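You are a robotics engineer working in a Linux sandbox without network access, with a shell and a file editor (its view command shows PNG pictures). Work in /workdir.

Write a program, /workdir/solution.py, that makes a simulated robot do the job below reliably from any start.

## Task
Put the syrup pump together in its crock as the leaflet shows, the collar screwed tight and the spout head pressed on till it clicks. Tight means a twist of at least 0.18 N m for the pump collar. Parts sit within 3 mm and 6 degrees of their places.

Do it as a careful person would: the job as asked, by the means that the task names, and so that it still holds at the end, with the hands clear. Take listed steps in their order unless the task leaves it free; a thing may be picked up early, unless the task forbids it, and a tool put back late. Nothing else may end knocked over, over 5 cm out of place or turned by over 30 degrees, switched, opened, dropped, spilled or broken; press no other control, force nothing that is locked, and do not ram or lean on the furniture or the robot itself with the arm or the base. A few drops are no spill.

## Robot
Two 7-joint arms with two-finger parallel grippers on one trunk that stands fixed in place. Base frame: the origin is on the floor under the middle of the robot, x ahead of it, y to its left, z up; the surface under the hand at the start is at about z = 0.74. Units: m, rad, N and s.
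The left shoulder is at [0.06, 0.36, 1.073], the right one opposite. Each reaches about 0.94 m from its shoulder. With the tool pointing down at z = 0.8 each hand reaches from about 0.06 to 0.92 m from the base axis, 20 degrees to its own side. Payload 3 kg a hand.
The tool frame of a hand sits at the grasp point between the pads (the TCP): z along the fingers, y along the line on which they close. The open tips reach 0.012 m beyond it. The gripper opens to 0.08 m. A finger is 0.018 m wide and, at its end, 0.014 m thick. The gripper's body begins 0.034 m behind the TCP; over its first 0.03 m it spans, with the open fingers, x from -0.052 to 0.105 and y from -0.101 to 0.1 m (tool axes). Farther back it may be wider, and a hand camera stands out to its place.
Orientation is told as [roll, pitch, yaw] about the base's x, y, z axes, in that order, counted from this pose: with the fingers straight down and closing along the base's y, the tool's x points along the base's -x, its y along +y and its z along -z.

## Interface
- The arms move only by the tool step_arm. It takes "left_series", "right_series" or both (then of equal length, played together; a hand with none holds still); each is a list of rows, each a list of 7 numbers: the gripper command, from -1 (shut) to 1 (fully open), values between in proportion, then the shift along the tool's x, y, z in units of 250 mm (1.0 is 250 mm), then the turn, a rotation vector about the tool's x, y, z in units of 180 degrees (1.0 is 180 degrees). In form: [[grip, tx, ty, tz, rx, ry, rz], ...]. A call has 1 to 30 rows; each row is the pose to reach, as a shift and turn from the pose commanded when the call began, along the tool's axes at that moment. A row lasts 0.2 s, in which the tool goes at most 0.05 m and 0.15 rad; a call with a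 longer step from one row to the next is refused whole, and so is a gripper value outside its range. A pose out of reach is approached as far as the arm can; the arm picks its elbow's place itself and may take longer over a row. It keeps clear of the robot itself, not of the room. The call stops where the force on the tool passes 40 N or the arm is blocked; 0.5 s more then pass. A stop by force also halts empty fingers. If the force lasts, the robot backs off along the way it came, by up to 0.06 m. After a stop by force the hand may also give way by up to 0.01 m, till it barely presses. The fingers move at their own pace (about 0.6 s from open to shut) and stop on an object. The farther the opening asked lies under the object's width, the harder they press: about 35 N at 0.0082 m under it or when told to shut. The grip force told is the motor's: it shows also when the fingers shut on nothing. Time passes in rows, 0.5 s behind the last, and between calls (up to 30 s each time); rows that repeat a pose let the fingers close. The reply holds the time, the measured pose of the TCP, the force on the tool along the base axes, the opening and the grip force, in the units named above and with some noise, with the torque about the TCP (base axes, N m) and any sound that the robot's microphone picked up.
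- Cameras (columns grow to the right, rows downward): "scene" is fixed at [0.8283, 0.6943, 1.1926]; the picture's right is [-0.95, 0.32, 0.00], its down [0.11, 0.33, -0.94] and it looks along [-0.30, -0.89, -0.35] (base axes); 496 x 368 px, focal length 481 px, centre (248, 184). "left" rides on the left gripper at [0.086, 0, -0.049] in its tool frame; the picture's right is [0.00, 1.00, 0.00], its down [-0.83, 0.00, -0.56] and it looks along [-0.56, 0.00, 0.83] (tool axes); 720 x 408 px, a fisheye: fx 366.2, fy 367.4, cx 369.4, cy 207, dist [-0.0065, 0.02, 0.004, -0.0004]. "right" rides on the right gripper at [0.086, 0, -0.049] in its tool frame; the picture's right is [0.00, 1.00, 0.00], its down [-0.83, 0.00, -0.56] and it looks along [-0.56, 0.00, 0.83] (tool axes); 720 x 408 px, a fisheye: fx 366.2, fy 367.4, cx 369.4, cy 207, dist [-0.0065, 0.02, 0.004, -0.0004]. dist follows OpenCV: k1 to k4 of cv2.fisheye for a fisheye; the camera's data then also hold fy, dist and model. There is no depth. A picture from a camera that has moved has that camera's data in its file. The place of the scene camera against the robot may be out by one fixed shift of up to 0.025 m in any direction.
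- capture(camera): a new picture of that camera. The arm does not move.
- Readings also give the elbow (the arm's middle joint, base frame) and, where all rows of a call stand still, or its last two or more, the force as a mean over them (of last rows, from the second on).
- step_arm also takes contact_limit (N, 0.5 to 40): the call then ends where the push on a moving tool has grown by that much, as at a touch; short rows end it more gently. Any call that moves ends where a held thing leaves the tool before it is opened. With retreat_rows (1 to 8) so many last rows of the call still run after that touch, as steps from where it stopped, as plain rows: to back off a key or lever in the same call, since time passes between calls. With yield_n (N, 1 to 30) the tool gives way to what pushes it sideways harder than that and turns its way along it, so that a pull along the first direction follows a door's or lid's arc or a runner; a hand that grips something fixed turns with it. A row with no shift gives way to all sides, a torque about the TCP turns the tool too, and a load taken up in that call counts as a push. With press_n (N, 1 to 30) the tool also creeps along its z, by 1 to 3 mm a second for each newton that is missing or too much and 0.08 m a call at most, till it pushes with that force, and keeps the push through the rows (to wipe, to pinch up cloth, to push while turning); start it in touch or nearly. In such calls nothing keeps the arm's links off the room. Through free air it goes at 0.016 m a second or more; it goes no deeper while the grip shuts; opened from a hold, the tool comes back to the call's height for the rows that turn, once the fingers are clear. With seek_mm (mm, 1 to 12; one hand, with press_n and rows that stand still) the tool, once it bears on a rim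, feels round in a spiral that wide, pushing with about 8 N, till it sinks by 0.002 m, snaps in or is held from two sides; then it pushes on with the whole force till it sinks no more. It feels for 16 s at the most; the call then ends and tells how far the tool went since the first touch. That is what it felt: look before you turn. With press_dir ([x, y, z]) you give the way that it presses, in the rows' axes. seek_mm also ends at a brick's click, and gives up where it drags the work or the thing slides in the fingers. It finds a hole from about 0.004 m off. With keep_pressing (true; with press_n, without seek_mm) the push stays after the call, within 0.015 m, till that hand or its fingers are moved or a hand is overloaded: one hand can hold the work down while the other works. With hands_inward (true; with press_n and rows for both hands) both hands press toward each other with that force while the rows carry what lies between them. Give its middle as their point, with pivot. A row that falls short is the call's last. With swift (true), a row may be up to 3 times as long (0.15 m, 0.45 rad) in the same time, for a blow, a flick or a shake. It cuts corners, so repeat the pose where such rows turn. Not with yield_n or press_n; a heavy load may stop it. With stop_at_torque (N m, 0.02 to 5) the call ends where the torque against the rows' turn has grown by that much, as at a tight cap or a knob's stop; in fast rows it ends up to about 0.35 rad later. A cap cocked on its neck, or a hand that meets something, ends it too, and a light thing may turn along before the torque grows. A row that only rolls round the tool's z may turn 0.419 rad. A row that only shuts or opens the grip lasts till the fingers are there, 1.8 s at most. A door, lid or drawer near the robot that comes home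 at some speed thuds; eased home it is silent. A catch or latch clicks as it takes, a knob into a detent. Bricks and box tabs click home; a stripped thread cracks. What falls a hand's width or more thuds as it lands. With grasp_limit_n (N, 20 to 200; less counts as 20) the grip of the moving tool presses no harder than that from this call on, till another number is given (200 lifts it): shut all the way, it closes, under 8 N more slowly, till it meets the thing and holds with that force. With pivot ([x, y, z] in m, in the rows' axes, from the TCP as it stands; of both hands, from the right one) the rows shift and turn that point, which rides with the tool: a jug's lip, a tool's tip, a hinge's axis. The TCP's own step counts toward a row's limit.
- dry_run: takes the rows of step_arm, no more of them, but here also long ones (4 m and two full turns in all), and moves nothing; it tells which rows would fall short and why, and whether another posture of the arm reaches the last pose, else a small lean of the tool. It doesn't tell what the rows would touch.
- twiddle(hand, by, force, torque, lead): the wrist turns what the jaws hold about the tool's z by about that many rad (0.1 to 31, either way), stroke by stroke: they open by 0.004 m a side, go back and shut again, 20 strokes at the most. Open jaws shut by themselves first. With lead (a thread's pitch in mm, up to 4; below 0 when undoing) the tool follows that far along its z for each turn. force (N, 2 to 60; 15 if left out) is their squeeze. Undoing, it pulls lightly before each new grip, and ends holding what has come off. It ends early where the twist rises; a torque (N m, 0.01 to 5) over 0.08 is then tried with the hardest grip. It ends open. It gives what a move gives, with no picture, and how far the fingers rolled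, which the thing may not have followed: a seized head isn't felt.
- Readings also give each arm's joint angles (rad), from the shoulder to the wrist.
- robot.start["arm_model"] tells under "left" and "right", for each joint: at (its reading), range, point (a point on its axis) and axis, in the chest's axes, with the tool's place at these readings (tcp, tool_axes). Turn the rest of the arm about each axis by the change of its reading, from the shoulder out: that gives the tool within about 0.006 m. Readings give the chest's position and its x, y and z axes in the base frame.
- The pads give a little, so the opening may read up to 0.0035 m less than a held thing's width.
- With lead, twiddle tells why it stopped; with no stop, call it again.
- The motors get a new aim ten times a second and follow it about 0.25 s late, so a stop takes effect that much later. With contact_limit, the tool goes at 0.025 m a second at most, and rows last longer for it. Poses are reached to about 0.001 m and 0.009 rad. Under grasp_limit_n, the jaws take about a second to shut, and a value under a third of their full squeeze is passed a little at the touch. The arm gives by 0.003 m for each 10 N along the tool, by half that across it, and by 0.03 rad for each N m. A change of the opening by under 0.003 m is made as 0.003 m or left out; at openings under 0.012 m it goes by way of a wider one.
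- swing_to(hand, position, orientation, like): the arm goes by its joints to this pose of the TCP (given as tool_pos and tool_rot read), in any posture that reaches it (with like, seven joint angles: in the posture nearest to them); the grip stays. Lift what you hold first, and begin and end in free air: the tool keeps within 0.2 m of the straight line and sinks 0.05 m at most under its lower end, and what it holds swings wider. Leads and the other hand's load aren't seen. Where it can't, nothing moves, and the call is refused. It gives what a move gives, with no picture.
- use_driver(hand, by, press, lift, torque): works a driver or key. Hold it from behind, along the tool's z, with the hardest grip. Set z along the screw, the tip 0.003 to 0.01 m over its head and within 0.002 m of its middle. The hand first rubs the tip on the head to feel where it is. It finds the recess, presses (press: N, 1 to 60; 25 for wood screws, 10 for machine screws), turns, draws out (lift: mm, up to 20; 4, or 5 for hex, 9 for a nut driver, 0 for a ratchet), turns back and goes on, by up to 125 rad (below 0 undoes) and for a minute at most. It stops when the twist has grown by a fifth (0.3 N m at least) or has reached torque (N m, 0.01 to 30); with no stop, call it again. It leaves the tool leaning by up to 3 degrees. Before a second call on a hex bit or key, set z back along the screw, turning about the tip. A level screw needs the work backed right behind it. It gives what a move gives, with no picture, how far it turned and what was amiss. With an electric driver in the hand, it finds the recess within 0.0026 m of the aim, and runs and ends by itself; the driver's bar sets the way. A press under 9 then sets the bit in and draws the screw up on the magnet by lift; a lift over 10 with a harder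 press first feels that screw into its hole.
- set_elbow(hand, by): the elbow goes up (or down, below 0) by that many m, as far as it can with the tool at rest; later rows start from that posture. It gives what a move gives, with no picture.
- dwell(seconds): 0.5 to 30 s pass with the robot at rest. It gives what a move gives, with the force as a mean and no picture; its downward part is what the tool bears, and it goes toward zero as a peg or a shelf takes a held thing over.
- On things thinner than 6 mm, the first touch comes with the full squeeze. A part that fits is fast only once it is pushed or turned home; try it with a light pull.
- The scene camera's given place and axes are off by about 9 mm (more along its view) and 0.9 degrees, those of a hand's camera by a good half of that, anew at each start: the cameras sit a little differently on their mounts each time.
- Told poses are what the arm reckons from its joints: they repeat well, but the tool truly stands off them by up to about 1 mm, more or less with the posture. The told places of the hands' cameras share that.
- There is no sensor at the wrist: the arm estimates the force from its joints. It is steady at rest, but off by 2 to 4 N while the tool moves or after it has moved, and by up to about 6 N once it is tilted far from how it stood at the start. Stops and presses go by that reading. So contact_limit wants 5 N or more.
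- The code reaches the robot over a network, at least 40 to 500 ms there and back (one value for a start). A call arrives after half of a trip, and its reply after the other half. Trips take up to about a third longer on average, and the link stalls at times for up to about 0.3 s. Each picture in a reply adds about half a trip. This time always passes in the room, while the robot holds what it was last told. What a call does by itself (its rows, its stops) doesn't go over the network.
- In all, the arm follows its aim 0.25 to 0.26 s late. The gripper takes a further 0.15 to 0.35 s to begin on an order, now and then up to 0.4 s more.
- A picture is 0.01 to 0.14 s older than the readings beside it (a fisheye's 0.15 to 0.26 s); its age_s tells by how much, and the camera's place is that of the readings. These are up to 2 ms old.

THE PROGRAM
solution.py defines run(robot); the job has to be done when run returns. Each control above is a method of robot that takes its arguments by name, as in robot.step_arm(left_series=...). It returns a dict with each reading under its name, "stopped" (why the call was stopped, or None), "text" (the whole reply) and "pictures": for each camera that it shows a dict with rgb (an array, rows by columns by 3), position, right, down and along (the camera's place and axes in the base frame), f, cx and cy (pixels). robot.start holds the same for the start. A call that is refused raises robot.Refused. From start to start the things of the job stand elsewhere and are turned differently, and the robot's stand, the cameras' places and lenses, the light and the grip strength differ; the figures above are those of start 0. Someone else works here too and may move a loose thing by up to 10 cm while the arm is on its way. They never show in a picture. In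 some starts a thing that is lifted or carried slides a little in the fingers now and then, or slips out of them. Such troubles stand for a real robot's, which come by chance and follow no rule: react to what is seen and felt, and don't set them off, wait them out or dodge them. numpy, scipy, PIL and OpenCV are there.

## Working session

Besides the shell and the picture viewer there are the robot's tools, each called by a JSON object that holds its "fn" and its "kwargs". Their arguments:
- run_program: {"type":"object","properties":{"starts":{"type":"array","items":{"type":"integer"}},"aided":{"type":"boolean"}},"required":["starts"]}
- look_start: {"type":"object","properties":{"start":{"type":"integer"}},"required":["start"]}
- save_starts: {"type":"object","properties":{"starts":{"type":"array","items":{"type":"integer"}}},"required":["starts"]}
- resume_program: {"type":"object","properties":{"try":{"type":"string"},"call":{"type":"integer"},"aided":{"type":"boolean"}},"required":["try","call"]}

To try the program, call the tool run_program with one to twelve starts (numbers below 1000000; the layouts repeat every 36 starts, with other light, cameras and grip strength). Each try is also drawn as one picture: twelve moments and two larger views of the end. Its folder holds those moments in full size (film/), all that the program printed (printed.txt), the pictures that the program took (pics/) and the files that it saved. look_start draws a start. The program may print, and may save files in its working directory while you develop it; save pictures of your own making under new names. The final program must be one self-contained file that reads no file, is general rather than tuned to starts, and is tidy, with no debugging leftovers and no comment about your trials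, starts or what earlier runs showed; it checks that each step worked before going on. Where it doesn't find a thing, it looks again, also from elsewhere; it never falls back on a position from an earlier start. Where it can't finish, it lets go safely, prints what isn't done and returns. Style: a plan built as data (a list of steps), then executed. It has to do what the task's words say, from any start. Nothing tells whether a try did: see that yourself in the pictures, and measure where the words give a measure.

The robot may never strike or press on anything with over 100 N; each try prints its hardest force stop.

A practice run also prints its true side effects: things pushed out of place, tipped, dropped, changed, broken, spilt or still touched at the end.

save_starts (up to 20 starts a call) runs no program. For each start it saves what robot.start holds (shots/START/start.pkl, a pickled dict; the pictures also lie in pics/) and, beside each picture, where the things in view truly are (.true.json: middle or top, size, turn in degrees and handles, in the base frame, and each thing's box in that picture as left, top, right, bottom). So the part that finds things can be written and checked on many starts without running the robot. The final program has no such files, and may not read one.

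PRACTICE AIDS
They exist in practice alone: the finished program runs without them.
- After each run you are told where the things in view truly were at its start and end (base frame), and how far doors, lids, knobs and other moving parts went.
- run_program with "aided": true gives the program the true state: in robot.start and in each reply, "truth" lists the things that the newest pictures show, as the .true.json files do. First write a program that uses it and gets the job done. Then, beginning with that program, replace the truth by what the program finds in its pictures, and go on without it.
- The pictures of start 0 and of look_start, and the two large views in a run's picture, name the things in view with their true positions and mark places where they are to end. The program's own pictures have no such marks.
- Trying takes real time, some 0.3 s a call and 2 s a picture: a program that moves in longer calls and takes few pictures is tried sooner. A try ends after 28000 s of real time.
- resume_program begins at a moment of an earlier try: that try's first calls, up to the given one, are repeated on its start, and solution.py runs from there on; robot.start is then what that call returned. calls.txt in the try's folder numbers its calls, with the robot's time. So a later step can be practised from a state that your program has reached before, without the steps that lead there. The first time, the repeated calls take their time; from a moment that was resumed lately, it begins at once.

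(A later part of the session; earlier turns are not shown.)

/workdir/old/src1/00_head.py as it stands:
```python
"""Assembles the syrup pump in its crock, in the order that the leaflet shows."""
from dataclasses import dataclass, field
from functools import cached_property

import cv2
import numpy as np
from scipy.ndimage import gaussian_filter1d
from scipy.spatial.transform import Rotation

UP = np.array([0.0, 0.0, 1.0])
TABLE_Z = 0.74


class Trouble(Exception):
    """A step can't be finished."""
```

```bash
cd /workdir && wc -l src/*.py && cat src/00_head.py src/05_frames.py src/10_arm.py
```

```text
   18 src/00_head.py
   54 src/05_frames.py
  198 src/10_arm.py
   55 src/20_space.py
  109 src/30_view.py
  206 src/40_shape.py
   67 src/50_parts.py
  149 src/55_find.py
  104 src/57_room.py
   27 src/60_plan.py
   68 src/65_grasp.py
  114 src/70_scene.py
  225 src/80_job.py
 1394 total
"""Assembles the syrup pump in its crock, in the order that the leaflet shows."""
from copy import copy
from dataclasses import dataclass, replace
from functools import cached_property, lru_cache

import cv2
import numpy as np
from numpy.linalg import inv, norm
from scipy import ndimage
from scipy.spatial import Delaunay, cKDTree
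from scipy.spatial.transform import Rotation

UP = np.array([0.0, 0.0, 1.0])
TABLE_Z = 0.74


class Trouble(Exception):
    """Something didn't go as planned."""
# ---------------------------------------------------------------- frames


def frame_of(shift=(0, 0, 0), turn=(0, 0, 0)):
    """A frame is a 4 x 4 matrix; turn is a rotation vector."""
    frame = np.eye(4)
    frame[:3, :3] = cv2.Rodrigues(np.array(turn, float))[0]
    frame[:3, 3] = shift
    return frame


def frame_with(origin, axes):
    return frame_of(origin, Rotation.from_matrix(np.transpose(axes)).as_rotvec())


def hand_frame(point, yaw=0.0, pitch=0.0, roll=0.0):
    """The tool frame at a point. Without angles the fingers point down and the camera is on the near side."""
    return frame_with(point, Rotation.from_euler("xyz", [roll, pitch, yaw]).apply(np.diag([-1.0, 1.0, -1.0])))


def raised(frame, by):
    return frame_of(by * UP) @ frame


def carry(frame, points):
    return points @ frame[:3, :3].T + frame[:3, 3]


def difference(start, end):
    """The shift, in base axes, and the turn, in the start's axes, that lead from one frame to the other."""
    return end[:3, 3] - start[:3, 3], Rotation.from_matrix(start[:3, :3].T @ end[:3, :3]).as_rotvec()


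def line(start, end, step):
    """Up to 30 frames, about step apart, that lead straight from one frame to the other."""
    shift, turn = difference(start, end)
    count = int(min(30, np.ceil(max(norm(shift) / step, norm(turn) / 0.12, 1))))
    return np.array([frame_of(share * shift) @ start @ frame_of(turn=share * turn) for share in np.arange(1, count + 1) / count])


def unit(vectors):
    return vectors / (norm(vectors, axis=-1, keepdims=True) + 1e-12)


def wrap(angle):
    return (angle + np.pi) % (2 * np.pi) - np.pi


def bearing(vector):
    return np.arctan2(vector[1], vector[0])


def ramp(values, zero, one):
    return np.clip((values - zero) / (one - zero), 0, 1)
# ---------------------------------------------------------------- arms

TRAVEL_Z = 1.10
STRAIGHT_ELBOW = 0.45
EASY_POSTURE = (0.0, 0.3, 0.0, 1.6, 0.0, 1.3, 0.0)
TOUCH = 6.0
FELL_SHORT = "it fell short"


class Chain:
    """An arm's joints. The third is kept at zero, which keeps the elbow up."""

    def __init__(self, model, chest):
        self.at = np.array(model["at"])
        self.low, self.high = np.array(model["range"]).T
        self.low[3] = STRAIGHT_ELBOW
        self.points = carry(chest, np.array(model["point"]))
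        self.axes = unit(np.array(model["axis"])) @ chest[:3, :3].T
        self.tool = chest @ frame_with(model["tcp"], model["tool_axes"])

    def place(self, angles):
        """For each row of angles: the joints' points, their axes, and the tool frame."""
        moved, joint = np.tile(np.eye(4), (2, len(angles), 1, 1))
        points, axes = [], []
        for point, axis, turns in zip(self.points, self.axes, (angles - self.at).T):
            points.append(moved[:, :3, :3] @ point + moved[:, :3, 3])
            axes.append(moved[:, :3, :3] @ axis)
            joint[:, :3, :3] = Rotation.from_rotvec(turns[:, None] * axis).as_matrix()
            joint[:, :3, 3] = point - joint[:, :3, :3] @ point
            moved = moved @ joint
        return np.stack(points, 1), np.stack(axes, 1), moved @ self.tool

    def solve(self, frames, like=EASY_POSTURE):
        """For each tool frame: the joint angles, and how far the tightest of them is from its end (-1 if out of reach)."""
        angles = np.broadcast_to(like, (len(frames), 7)) * [1, 1, 0, 1, 1, 1, 0]
        for _ in range(16):
            points, axes, tool = self.place(angles)
            miss = np.hstack([frames[:, :3, 3] - tool[:, :3, 3], 0.3 * (frames[:, :3, 2] - tool[:, :3, 2])])
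            slopes = np.dstack([np.cross(axes, tool[:, None, :3, 3] - points), 0.3 * np.cross(axes, tool[:, None, :3, 2])])
            slopes[:, [2, 6]] = 0
            change = np.linalg.solve(slopes @ slopes.transpose(0, 2, 1) + 1e-4 * np.eye(7), slopes @ miss[..., None])[..., 0]
            angles = np.clip(angles + 0.5 * change / np.maximum(np.abs(change).max(1, keepdims=True), 0.5), self.low, self.high)
        now, wanted = tool[:, :3, 0], frames[:, :3, 0]
        roll = np.arctan2((np.cross(now, wanted) * axes[:, 6]).sum(1), (now * wanted).sum(1))
        middle = (self.low[6] + self.high[6]) / 2
        angles[:, 6] = middle + wrap(roll - middle)
        slack = np.minimum(angles - self.low, self.high - angles).min(1)
        return angles, np.where(norm(miss, axis=1) < 0.001, slack, -1.0)


class Link:
    """Calls the robot and keeps its newest readings."""

    def __init__(self, robot):
        self.robot = robot
        self.readings = dict(robot.start)

    def call(self, control, **arguments):
        reply = getattr(self.robot, control)(**arguments)
        self.readings.update(reply)
        return reply


class Arm:
    """Moves one hand to tool frames given in the base frame."""

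    def __init__(self, link, side):
        self.link, self.side = link, side
        chest = frame_with(link.readings["chest position"], link.readings["chest axes"])
        self.chain = Chain(link.readings["arm_model"][side], chest)
        self.shoulder = self.chain.points[0]
        self.outward = np.sign(self.shoulder[1])
        self.grip = 1.0
        self.mount = np.eye(4)  # where the camera truly sits, from where it is told to

    def read(self, name):
        return np.array(self.link.readings[f"{self.side}_{name}"], float)

    @property
    def frame(self):
        return hand_frame(self.read("tool_pos"), *self.read("tool_rot")[::-1])

    @property
    def opening(self):
        return float(self.read("opening"))

    def play(self, steps, **options):
        """Plays shifts and turns along the tool's axes, one pair a row."""
        rows = [[self.grip, *map(float, np.divide(shift, 0.25)), *map(float, np.divide(turn, np.pi))] for shift, turn in steps]
        return self.link.call("step_arm", **{f"{self.side}_series": rows}, **options)

    def hold(self, rows=2, **options):
        return self.play([(np.zeros(3), np.zeros(3))] * rows, **options)

    def jaws(self, width, rows=2, **options):
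        self.grip = float(np.clip(width / 0.04 - 1, -1, 1))
        return self.hold(rows, **options)

    def visit(self, frames, **options):
        """Goes through the frames, one a row. Returns why it didn't get to the last, or None."""
        start = self.frame
        moves = [difference(start, frame) for frame in frames]
        stopped = self.play([(shift @ start[:3, :3], turn) for shift, turn in moves], **options)["stopped"]
        shift, turn = difference(self.frame, frames[-1])
        return stopped or (FELL_SHORT if norm(shift) > 0.008 or norm(turn) > 0.06 else None)

    def move(self, goal, step=0.035, **options):
        return self.visit(line(self.frame, goal, step), **options)

    def check(self, stopped):
        if stopped:
            raise Trouble(f"the {self.side} arm stopped: {stopped}")

    def follow(self, frames):
        for first in range(0, len(frames), 30):
            part = frames[first:first + 30]
            stopped = self.visit(part)
            self.check(self.move(part[-1]) if stopped == FELL_SHORT else stopped)

    def go(self, goal, step=0.035):
        self.follow(line(self.frame, goal, step))

    def creep(self, goal):
        """Goes to a goal nearby with care; friction in the joints makes the repeats necessary."""
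        for _ in range(3):
            self.go(goal, step=0.01)
            if norm(difference(self.frame, goal)[0]) < 0.0003:
                break

    def feel(self, goal, near=0.002, force=TOUCH):
        """Goes toward the goal till it is that near or something is in the way, and returns how far is left."""
        left, progress = norm(difference(self.frame, goal)[0]), np.inf
        while left > near and progress > 0.0025:
            shift = difference(self.frame, goal)[0]
            self.move(frame_of(shift * (min(0.06 / left, 1) - 1)) @ goal, step=0.002, contact_limit=force)
            progress = left - norm(difference(self.frame, goal)[0])
            left -= progress
        return left

    def press(self, force, rows=8):
        return self.hold(rows, press_n=force, press_dir=(-UP @ self.frame[:3, :3]).tolist())

    def let_go(self, width):
        self.move(raised(self.frame, 0.001))
        self.jaws(max(width, self.opening), 3)
        self.move(raised(self.frame, 0.01), step=0.005)
        self.go(raised(self.frame, 0.05), step=0.015)

    def nearest_in_reach(self, frame, like=EASY_POSTURE):
        """The frame, drawn toward the shoulder as far as it has to be, and the joint angles for it."""
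        inward = unit((self.shoulder - frame[:3, 3]) * [1, 1, 0])
        frames = np.array([frame_of(by * inward) @ frame for by in np.arange(0, 0.4, 0.01)])
        angles, slack = self.chain.solve(frames, like)
        best = np.minimum(slack, 0.35).argmax()
        return frames[best], angles[best]

    def overhead(self, frame, like):
        return self.nearest_in_reach(raised(frame, max(TRAVEL_Z - frame[2, 3], 0)), like)

    def rise(self):
        if self.frame[2, 3] < TRAVEL_Z - 0.03:
            self.go(self.overhead(self.frame, self.read("joint angles"))[0])

    def arc(self, start, end, like):
        """Tool frames, one a row, and their joint points, on a level way along which the joints turn evenly."""
        now = self.read("joint angles")
        first, last = self.chain.solve(start[None], now)[0][0], self.chain.solve(end[None], like)[0][0]
        first[6] = now[6] + wrap(first[6] - now[6])
        shares = np.linspace(0, 1, 300)[:, None]
        joints, _, frames = self.chain.place(first + shares * (last - first))
        frames[:, 2, 3] = np.linspace(start[2, 3], end[2, 3], len(frames))
        frames[-1] = end
        moves = [difference(*pair) for pair in zip(frames, frames[1:])]
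        time = np.cumsum([0] + [max(norm(shift) / 0.04, norm(turn) / 0.12) for shift, turn in moves])
        rows = np.minimum(np.searchsorted(time, np.linspace(0, time[-1], int(time[-1]) + 2)[1:]), len(frames) - 1)
        rows[-1] = len(frames) - 1
        return frames[rows], joints[rows]

    def swing(self, goal, like=EASY_POSTURE):
        """Rises, and swings over the things on the table till it is over the goal."""
        self.rise()
        above, angles = self.overhead(goal, like)
        roll_pitch_yaw = Rotation.from_matrix(above[:3, :3] @ hand_frame(np.zeros(3))[:3, :3]).as_euler("xyz")
        try:
            self.check(self.link.call("swing_to", hand=self.side, position=above[:3, 3].tolist(),
                                      orientation=roll_pitch_yaw.tolist(), like=angles.tolist())["stopped"])
        except self.link.robot.Refused:
            note("swing refused")
            self.follow(self.arc(self.frame, above, angles)[0])

    def park(self):
        place = np.array([0.38, 0.5 * self.outward, TRAVEL_Z + 0.02])
        if norm(self.frame[:3, 3] - place) > 0.03:
            self.swing(hand_frame(place))

    def facing(self, point):
        """The yaw at which the wrist is near the middle of its range when the hand is over the point."""
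        return bearing(point - self.shoulder) - 0.5 * self.outward
```

```bash
cd /workdir && cat src/20_space.py src/30_view.py src/40_shape.py
```

```text
# ---------------------------------------------------------------- room for the hand

# The hand without its fingers, as boxes in the tool frame: (x0, x1, y0, y1, z0, z1).
HAND_BOXES = [
    (-0.020, 0.020, -0.090, 0.090, -0.112, -0.034),  # body
    (-0.016, 0.016, -0.103, 0.103, -0.112, -0.038),  # its ends
    (-0.052, -0.020, -0.014, 0.014, -0.090, -0.041),  # box on its back
    (0.074, 0.099, -0.014, 0.014, -0.084, -0.049),  # camera
    (0.050, 0.110, -0.014, 0.014, -0.092, -0.064),  # its rear and its stalk
    (0.020, 0.050, -0.007, 0.007, -0.102, -0.079),
    (-0.046, 0.046, -0.046, 0.046, -0.280, -0.100),  # wrist
    (-0.028, 0.028, 0.030, 0.096, -0.155, -0.110),  # wrist's handle
]
ARM_RADIUS = 0.068


def hand_boxes(opening):
    half = opening / 2
    fingers = [(-0.009, 0.009, half, half + 0.015, -0.008, 0.012), (-0.011, 0.011, half + 0.004, half + 0.027, -0.034, -0.008)]
    fingers += [(x0, x1, -y1, -y0, z0, z1) for x0, x1, y0, y1, z0, z1 in fingers]
    return np.array(HAND_BOXES + fingers).reshape(-1, 3, 2)


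def headroom(frame, boxes):
    """How far the lowest of these boxes of the hand is over the table."""
    return frame[2, 3] + (boxes * frame[2, :3, None]).min(2).sum(1).min() - TABLE_Z


def gaps(frame, joints, opening, points):
    """Each point's distance from hand and forearm; below zero inside them."""
    boxes, local = hand_boxes(opening), carry(inv(frame), points)
    result = np.ones(len(points))
    near = (np.abs(local[:, :2]) < 0.14).all(1) & (local[:, 2] < 0.04)
    outside = np.maximum(boxes[:, :, 0] - local[near, None], local[near, None] - boxes[:, :, 1])
    result[near] = (norm(np.maximum(outside, 0), axis=2) + np.minimum(outside.max(2), 0)).min(1)
    wrist, limb = joints[5], joints[3] - joints[5]
    along = np.clip((points - wrist) @ limb / (limb @ limb), 0, 1)
    return np.minimum(result, norm(points - wrist - along[:, None] * limb, axis=1) - ARM_RADIUS)


def columns(points):
    """The points, thinned, with the room under them filled: the hand comes from above."""
    filled = np.vstack([points - depth * UP for depth in np.arange(0, 0.3, 0.03)])
    filled = filled[filled[:, 2] > TABLE_Z + 0.002]
    return filled[np.unique((filled / [0.004, 0.004, 0.008]).astype(int), axis=0, return_index=True)[1]]


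def crowding(frame, joints, opening, solid, clutter, margin=0.0):
    """Zero with room to spare, about 2 where the hand grazes something, and more where it would hit it.

    Solid points are exact; clutter has some stray points, so it counts by their number.
    """
    least = min(gaps(frame, joints, opening, solid).min(initial=1), headroom(frame, hand_boxes(opening)[:len(HAND_BOXES)]))
    near = np.maximum(gaps(frame, joints, opening, clutter) - margin, -0.002)
    return 2.5 * np.exp((margin - least) / 0.003) + 0.3 * np.exp(-near / 0.003).sum()
# ---------------------------------------------------------------- pictures


def sample(image, pixels):
    """The image's values at pixels of any array shape; zero outside it."""
    flat = pixels.reshape(-1, 2).astype(np.float32)
    padded = np.pad(flat, ((0, -len(flat) % 256 or 256), (0, 0))).reshape(-1, 256, 2)
    values = cv2.remap(image, padded, None, cv2.INTER_LINEAR)
    return values.reshape(-1, *image.shape[2:])[:len(flat)].reshape(pixels.shape[:-1] + image.shape[2:])


def slopes_of(image):
    return np.array([cv2.Sobel(image, cv2.CV_32F, k, 1 - k, scale=1 / 8) for k in (1, 0)])


def doubled(normals):
    """The cosine and sine of twice each normal's angle, which are the same for either side of an edge."""
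    return np.stack([normals[..., 0] ** 2 - normals[..., 1] ** 2, 2 * normals[..., 0] * normals[..., 1]], -1)


def edges_of(image, faint):
    """At each pixel of a colour image the edge's strength (0 to 1) times its doubled normal."""
    slopes = np.moveaxis(slopes_of(image), 0, -1)
    return doubled(slopes).sum(2) / ((slopes ** 2).sum((2, 3)) + faint ** 2)[..., None]


class View:
    """A picture of a hand's fisheye camera."""

    def __init__(self, picture, arm):
        self.arm = arm
        self.hand = arm.frame
        self.told = frame_with(picture["position"], [picture[axis] for axis in ("right", "down", "along")])
        self.focal = np.array([picture["f"], picture["fy"]])
        self.middle = np.array([picture["cx"], picture["cy"]])
        self.bend = [*picture["dist"][::-1], 1.0]
        self.rgb = picture["rgb"]
        self.open = np.zeros(self.rgb.shape[:2], np.uint8)
        self.open[4:-4, 4:-4] = 1
        for box in hand_boxes(arm.opening)[len(HAND_BOXES):]:
            corners = np.stack(np.meshgrid(*[np.linspace(low - 0.001, high + 0.001, 3) for low, high in box]), -1)
            self.cover(carry(self.hand, corners.reshape(-1, 3)))

    @property
    def frame(self):
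        return self.told @ self.arm.mount

    def lens(self, points):
        """Pixels of points given in the camera's frame."""
        across = np.hypot(points[..., 0], points[..., 1]) + 1e-12
        angle = np.arctan2(across, points[..., 2])
        return points[..., :2] * (angle * np.polyval(self.bend, angle ** 2) / across)[..., None] * self.focal + self.middle

    def project(self, points):
        return self.lens(carry(inv(self.frame), points))

    def cover(self, points):
        """Marks the hull of these points as hidden."""
        cv2.fillConvexPoly(self.open, cv2.convexHull(self.project(points).round().astype(np.int32)), 0)

    def without(self, bodies):
        """The same view with these bodies hidden."""
        rest = copy(self)
        rest.open = self.open.copy()
        for body in bodies:
            rest.cover(body.surface())
        rest.open = cv2.erode(rest.open, None, iterations=2)
        return rest

    def shows(self, pixels):
        return sample(self.open, pixels) > 0

    @cached_property
    def smooth(self):
        return cv2.GaussianBlur(self.rgb.astype(np.float32), (0, 0), 0.7)

    @cached_property
    def grain(self):
        """The colour gradient, per pixel, that noise alone makes."""
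        return float(np.percentile(norm(np.gradient(self.smooth, axis=1), axis=2), 50)) + 0.3

    @cached_property
    def edges(self):
        return edges_of(self.smooth, 4 * self.grain) * self.open[..., None]

    @cached_property
    def colours(self):
        """Hue, saturation and value, with the table as white."""
        pale = self.smooth[::4, ::4].reshape(-1, 3)
        pale = pale[pale.min(1) >= min(0.7, np.percentile(pale.min(1) / (pale.max(1) + 1), 80)) * pale.max(1)]
        pale = pale[pale[:, 1] >= np.median(pale[:, 1])] + 1
        white = np.median(pale / pale[:, 1:2], axis=0) * np.median(pale[:, 1])
        return cv2.cvtColor(self.smooth / white, cv2.COLOR_RGB2HSV)


class Patch:
    """A square of the table, cut into cells."""

    def __init__(self, middle, half, cell):
        self.cell, self.count = cell, 6 * int(np.ceil(half / cell / 3))
        fine = (np.arange(self.count) - (self.count - 1) / 2) * cell
        self.points, self.coarse = (
            np.stack([*np.meshgrid(middle[0] + steps, middle[1] + steps), np.full((len(steps),) * 2, TABLE_Z)], -1)
            for steps in (fine, fine.reshape(-1, 6).mean(1)))

    def seen_in(self, view, image, height):
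        """The image as it falls on the cells at this height over the table, and which cells the view shows."""
        pixels = cv2.resize(view.project(self.coarse + height * UP).astype(np.float32), (self.count,) * 2)
        return cv2.remap(image, pixels, None, cv2.INTER_LINEAR), cv2.remap(view.open, pixels, None, cv2.INTER_NEAREST)
# ---------------------------------------------------------------- shapes and their outlines


def circle(count):
    angles = np.linspace(0, 2 * np.pi, count, endpoint=False)
    return np.column_stack([np.cos(angles), np.sin(angles), 0 * angles])


class Lathe:
    """A round solid. Its profile lists (radius, height) in mm, from the bottom up the outside and down the inside.

    Only the corners listed in creases show as lines on the solid; the others show where they bound it.
    """

    def __init__(self, *profile, creases=(), seat=np.eye(4)):
        self.profile = np.array(profile, float) / 1000
        self.creases, self.seat = creases, seat

    @cached_property
    def surface(self):
        rings = []
        for start, end in zip(self.profile, self.profile[1:]):
            for radius, height in np.linspace(start, end, int(norm(end - start) / 0.005) + 2):
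                rings.append(radius * circle(int(2 * np.pi * radius / 0.005) + 4) + height * UP)
        return np.vstack(rings)

    def hides(self, points, eye):
        """Whether the solid lies between the points and the eye, all in its own frame."""
        rays = unit(eye - points)
        slope = np.where(np.abs(rays[:, 2:]) < 1e-4, 1e-4, rays[:, 2:])
        (radius, height), (widen, rise) = self.profile[:-1].T, np.diff(self.profile, axis=0).T
        start, pace = (height - points[:, 2:]) / slope, rise / slope
        first = points[:, None, :2] + start[..., None] * rays[:, None, :2]
        drift = pace[..., None] * rays[:, None, :2]
        a = (drift ** 2).sum(2) - widen ** 2 + 1e-15
        b = (first * drift).sum(2) - radius * widen
        c = (first ** 2).sum(2) - radius ** 2
        root = np.sqrt(np.maximum(b * b - a * c, 0))
        shares = np.stack([-b - root, -b + root]) / a
        return ((root > 0) & (shares >= 0) & (shares <= 1) & (start + shares * pace > 0.0007)).any((0, 2))

    def outline(self, eye, spacing):
        """Points and tangents of the rims, and of the lines where the sides turn away from the eye."""
        points, tangents = [], []
        sides = np.diff(self.profile, axis=0)
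        for k, (radius, height) in enumerate(self.profile[:-1]):
            if radius > 0:
                outward = circle(int(np.clip(2 * np.pi * radius / spacing, 16, 120)))
                facing = [rise * (outward @ eye - radius) > widen * (eye[2] - height) for widen, rise in sides[[k - 1, k]]]
                outward = outward[(facing[0] != facing[1]) | (k in self.creases)]
                points.append(radius * outward + height * UP)
                tangents.append(np.cross(UP, outward))
        for (r0, z0), (r1, z1) in zip(self.profile, self.profile[1:]):
            cosine = (r0 + (r1 - r0) * (eye[2] - z0) / (z1 - z0)) / (np.hypot(*eye[:2]) + 1e-9) if z1 > z0 else 2
            if abs(cosine) < 1:
                count = int(np.clip(round(np.hypot(r1 - r0, z1 - z0) / spacing), 1, 30))
                shares = (np.arange(count)[:, None] + 0.5) / count
                for angle in np.arctan2(eye[1], eye[0]) + np.array([-1, 1]) * np.arccos(cosine):
                    low, high = (np.array([r * np.cos(angle), r * np.sin(angle), z]) for r, z in ((r0, z0), (r1, z1)))
                    points.append(low + shares * (high - low))
                    tangents.append(np.tile(unit(high - low), (count, 1)))
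        return np.vstack(points or [np.zeros((0, 3))]), np.vstack(tangents or [np.zeros((0, 3))])


class Sphere(Lathe):
    def __init__(self, radius):
        super().__init__(*[(radius * np.sin(angle), radius - radius * np.cos(angle)) for angle in np.linspace(0, np.pi, 9)])
        self.radius = radius / 1000

    def outline(self, eye, spacing):
        toward = unit(eye - self.radius * UP)
        outward = Rotation.align_vectors(toward, UP)[0].apply(circle(24))
        return self.radius * (UP + outward), np.cross(toward, outward)


@dataclass
class Body:
    """A thing made of lathes, and its frame, whose origin is the middle of its foot."""
    lathes: tuple
    frame: np.ndarray

    @property
    def foot(self):
        return self.frame[:3, 3]

    @property
    def middle(self):
        return carry(self.frame, self.lathes[0].profile[:, 1].max() / 2 * UP)

    @property
    def tilt(self):
        return np.arccos(np.clip(self.frame[2, 2], -1, 1))

    def at(self, frame):
        return Body(self.lathes, frame)

    def moved(self, shift=(0, 0, 0), turn=(0, 0, 0)):
        """The body, turned about its middle and shifted, both in base axes."""
        return self.at(frame_of(self.middle + shift, turn) @ frame_of(-self.middle) @ self.frame)

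    def joined(self, other):
        """This body with the other one fixed to it."""
        added = [copy(lathe) for lathe in other.lathes]
        for lathe in added:
            lathe.seat = inv(self.frame) @ other.frame @ lathe.seat
        return Body((*self.lathes, *added), self.frame)

    def surface(self):
        return np.vstack([carry(self.frame @ lathe.seat, lathe.surface) for lathe in self.lathes])

    def hides(self, points, eye):
        hidden = np.zeros(len(points), bool)
        for lathe in self.lathes:
            inward = inv(self.frame @ lathe.seat)
            hidden |= lathe.hides(carry(inward, points), carry(inward, eye))
        return hidden

    def contour(self, eye, spacing):
        """Points and tangents of the outline for this eye, hidden or not, in the body's frame."""
        points, tangents = [], []
        for lathe in self.lathes:
            own = lathe.outline(carry(inv(self.frame @ lathe.seat), eye), spacing)
            points.append(carry(lathe.seat, own[0]))
            tangents.append(own[1] @ lathe.seat[:3, :3].T)
        return np.vstack(points), np.vstack(tangents)

    def outline(self, view, others=()):
        """The visible outline: points in the body's frame, their pixels, and the normals there in the picture."""
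        eye = view.frame[:3, 3]
        points, tangents = self.contour(eye, 3 * norm(eye - self.foot) / view.focal[0])
        placed = carry(self.frame, points)
        pixels = view.project(placed)
        along = unit(view.project(carry(self.frame, points + 1e-4 * tangents)) - pixels)
        seen = view.shows(pixels)
        for body in (self, *others):
            seen[seen] = ~body.hides(placed[seen], eye)
        return points[seen], pixels[seen], along[seen, ::-1] * [1, -1]


def edge_match(view, pixels, normals, blur=0.0):
    """How well the picture has edges (0 to 1) at these pixels across these normals."""
    edges = cv2.GaussianBlur(view.edges, (0, 0), blur) if blur else view.edges
    return (sample(edges, pixels) * doubled(normals)).sum(-1)


def nearest_edges(view, pixels, normals, reach):
    """How far along each normal the best edge within reach lies, in pixels, and how clear it is (0 to 1)."""
    steps = np.arange(-reach - 1, reach + 1.1, 0.5)
    sideways = normals[:, None, None, ::-1] * [-1, 1] * np.array([-1, 0, 1])[:, None]
    colours = sample(view.smooth, pixels[:, None, None] + steps[:, None, None] * normals[:, None, None] + sideways).mean(2)
    slope = norm(colours[:, 2:] - colours[:, :-2], axis=2)
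    before, here, after = slope[:, :-2], slope[:, 1:-1], slope[:, 2:]
    clear = here ** 2 / (here ** 2 + (4 * view.grain) ** 2) * ((here >= before) & (here > after))
    best = (clear * np.sqrt(here) / (1 + 2 * (steps[2:-2] / reach) ** 2)).argmax(1)
    pick = np.arange(len(pixels)), best
    bend = np.minimum(before[pick] - 2 * here[pick] + after[pick], -1e-6)
    return steps[2:-2][best] + np.clip(0.25 * (before[pick] - after[pick]) / bend, -0.5, 0.5), clear[pick]


def fit_edges(views, arrange, spread, reaches, others=()):
    """Finds the numbers for which the outline lies on the pictures' edges.

    arrange(numbers) returns the body and may also set a camera's mount; spread tells how far from zero each number
    is likely to be. Returns the body and the share of its outline that has an edge.
    """
    numbers, share = np.zeros(len(spread)), 0.0
    for reach in reaches:
        body = arrange(numbers * spread)
        marks, weights = [], []
        for view in views:
            points, pixels, normals = body.outline(view, others)
            offsets, clear = nearest_edges(view, pixels, normals, reach)
            marks.append((view, points, pixels + offsets[:, None] * normals, normals))
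            weights.append(clear)
        weights = np.concatenate(weights)
        if len(weights) < 8:
            return body, 0.0

        def misses(trial):
            frame = arrange(trial * spread).frame
            return np.concatenate([((view.project(carry(frame, points)) - found) * normals).sum(1) for view, points, found, normals in marks])

        miss = misses(numbers)
        slopes = np.column_stack([(misses(numbers + 1e-3 * one) - miss) * 1e3 for one in np.eye(len(spread))])
        change = np.zeros(len(spread))
        for scale in np.geomspace(reach, max(reach / 5, 0.4), 6):
            trust = weights / (1 + ((miss + slopes @ change) / scale) ** 2) ** 2
            change = -np.linalg.solve(slopes.T * trust @ slopes + np.eye(len(spread)), slopes.T * trust @ miss + numbers)
        numbers = numbers + change
        share = float(np.mean(weights * (np.abs(miss + slopes @ change) < 1.0)))
    return arrange(numbers * spread), share


def slide_to_edges(views, body, ways, within, others=()):
    """Tries shifts of the body along these ways, up to within m, and returns it at the one that suits the edges best."""
    pixel = min(norm(view.frame[:3, 3] - body.foot) / view.focal[0] for view in views)
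    step = max(pixel, within / 16)
    steps = np.arange(-within, within + step / 2, step)
    shifts = np.stack(np.meshgrid(*[steps] * len(ways)), -1).reshape(-1, len(ways))
    total = np.zeros(len(shifts))
    for view in views:
        points, pixels, normals = body.outline(view, others)
        placed = carry(body.frame, points)
        moves = np.stack([(view.project(placed + 1e-3 * way) - pixels) * 1e3 for way in ways])
        total += edge_match(view, pixels + np.tensordot(shifts, moves, 1), normals, 0.5 * step / pixel).sum(1)
    return body.moved(shifts[total.argmax()] @ ways)
```

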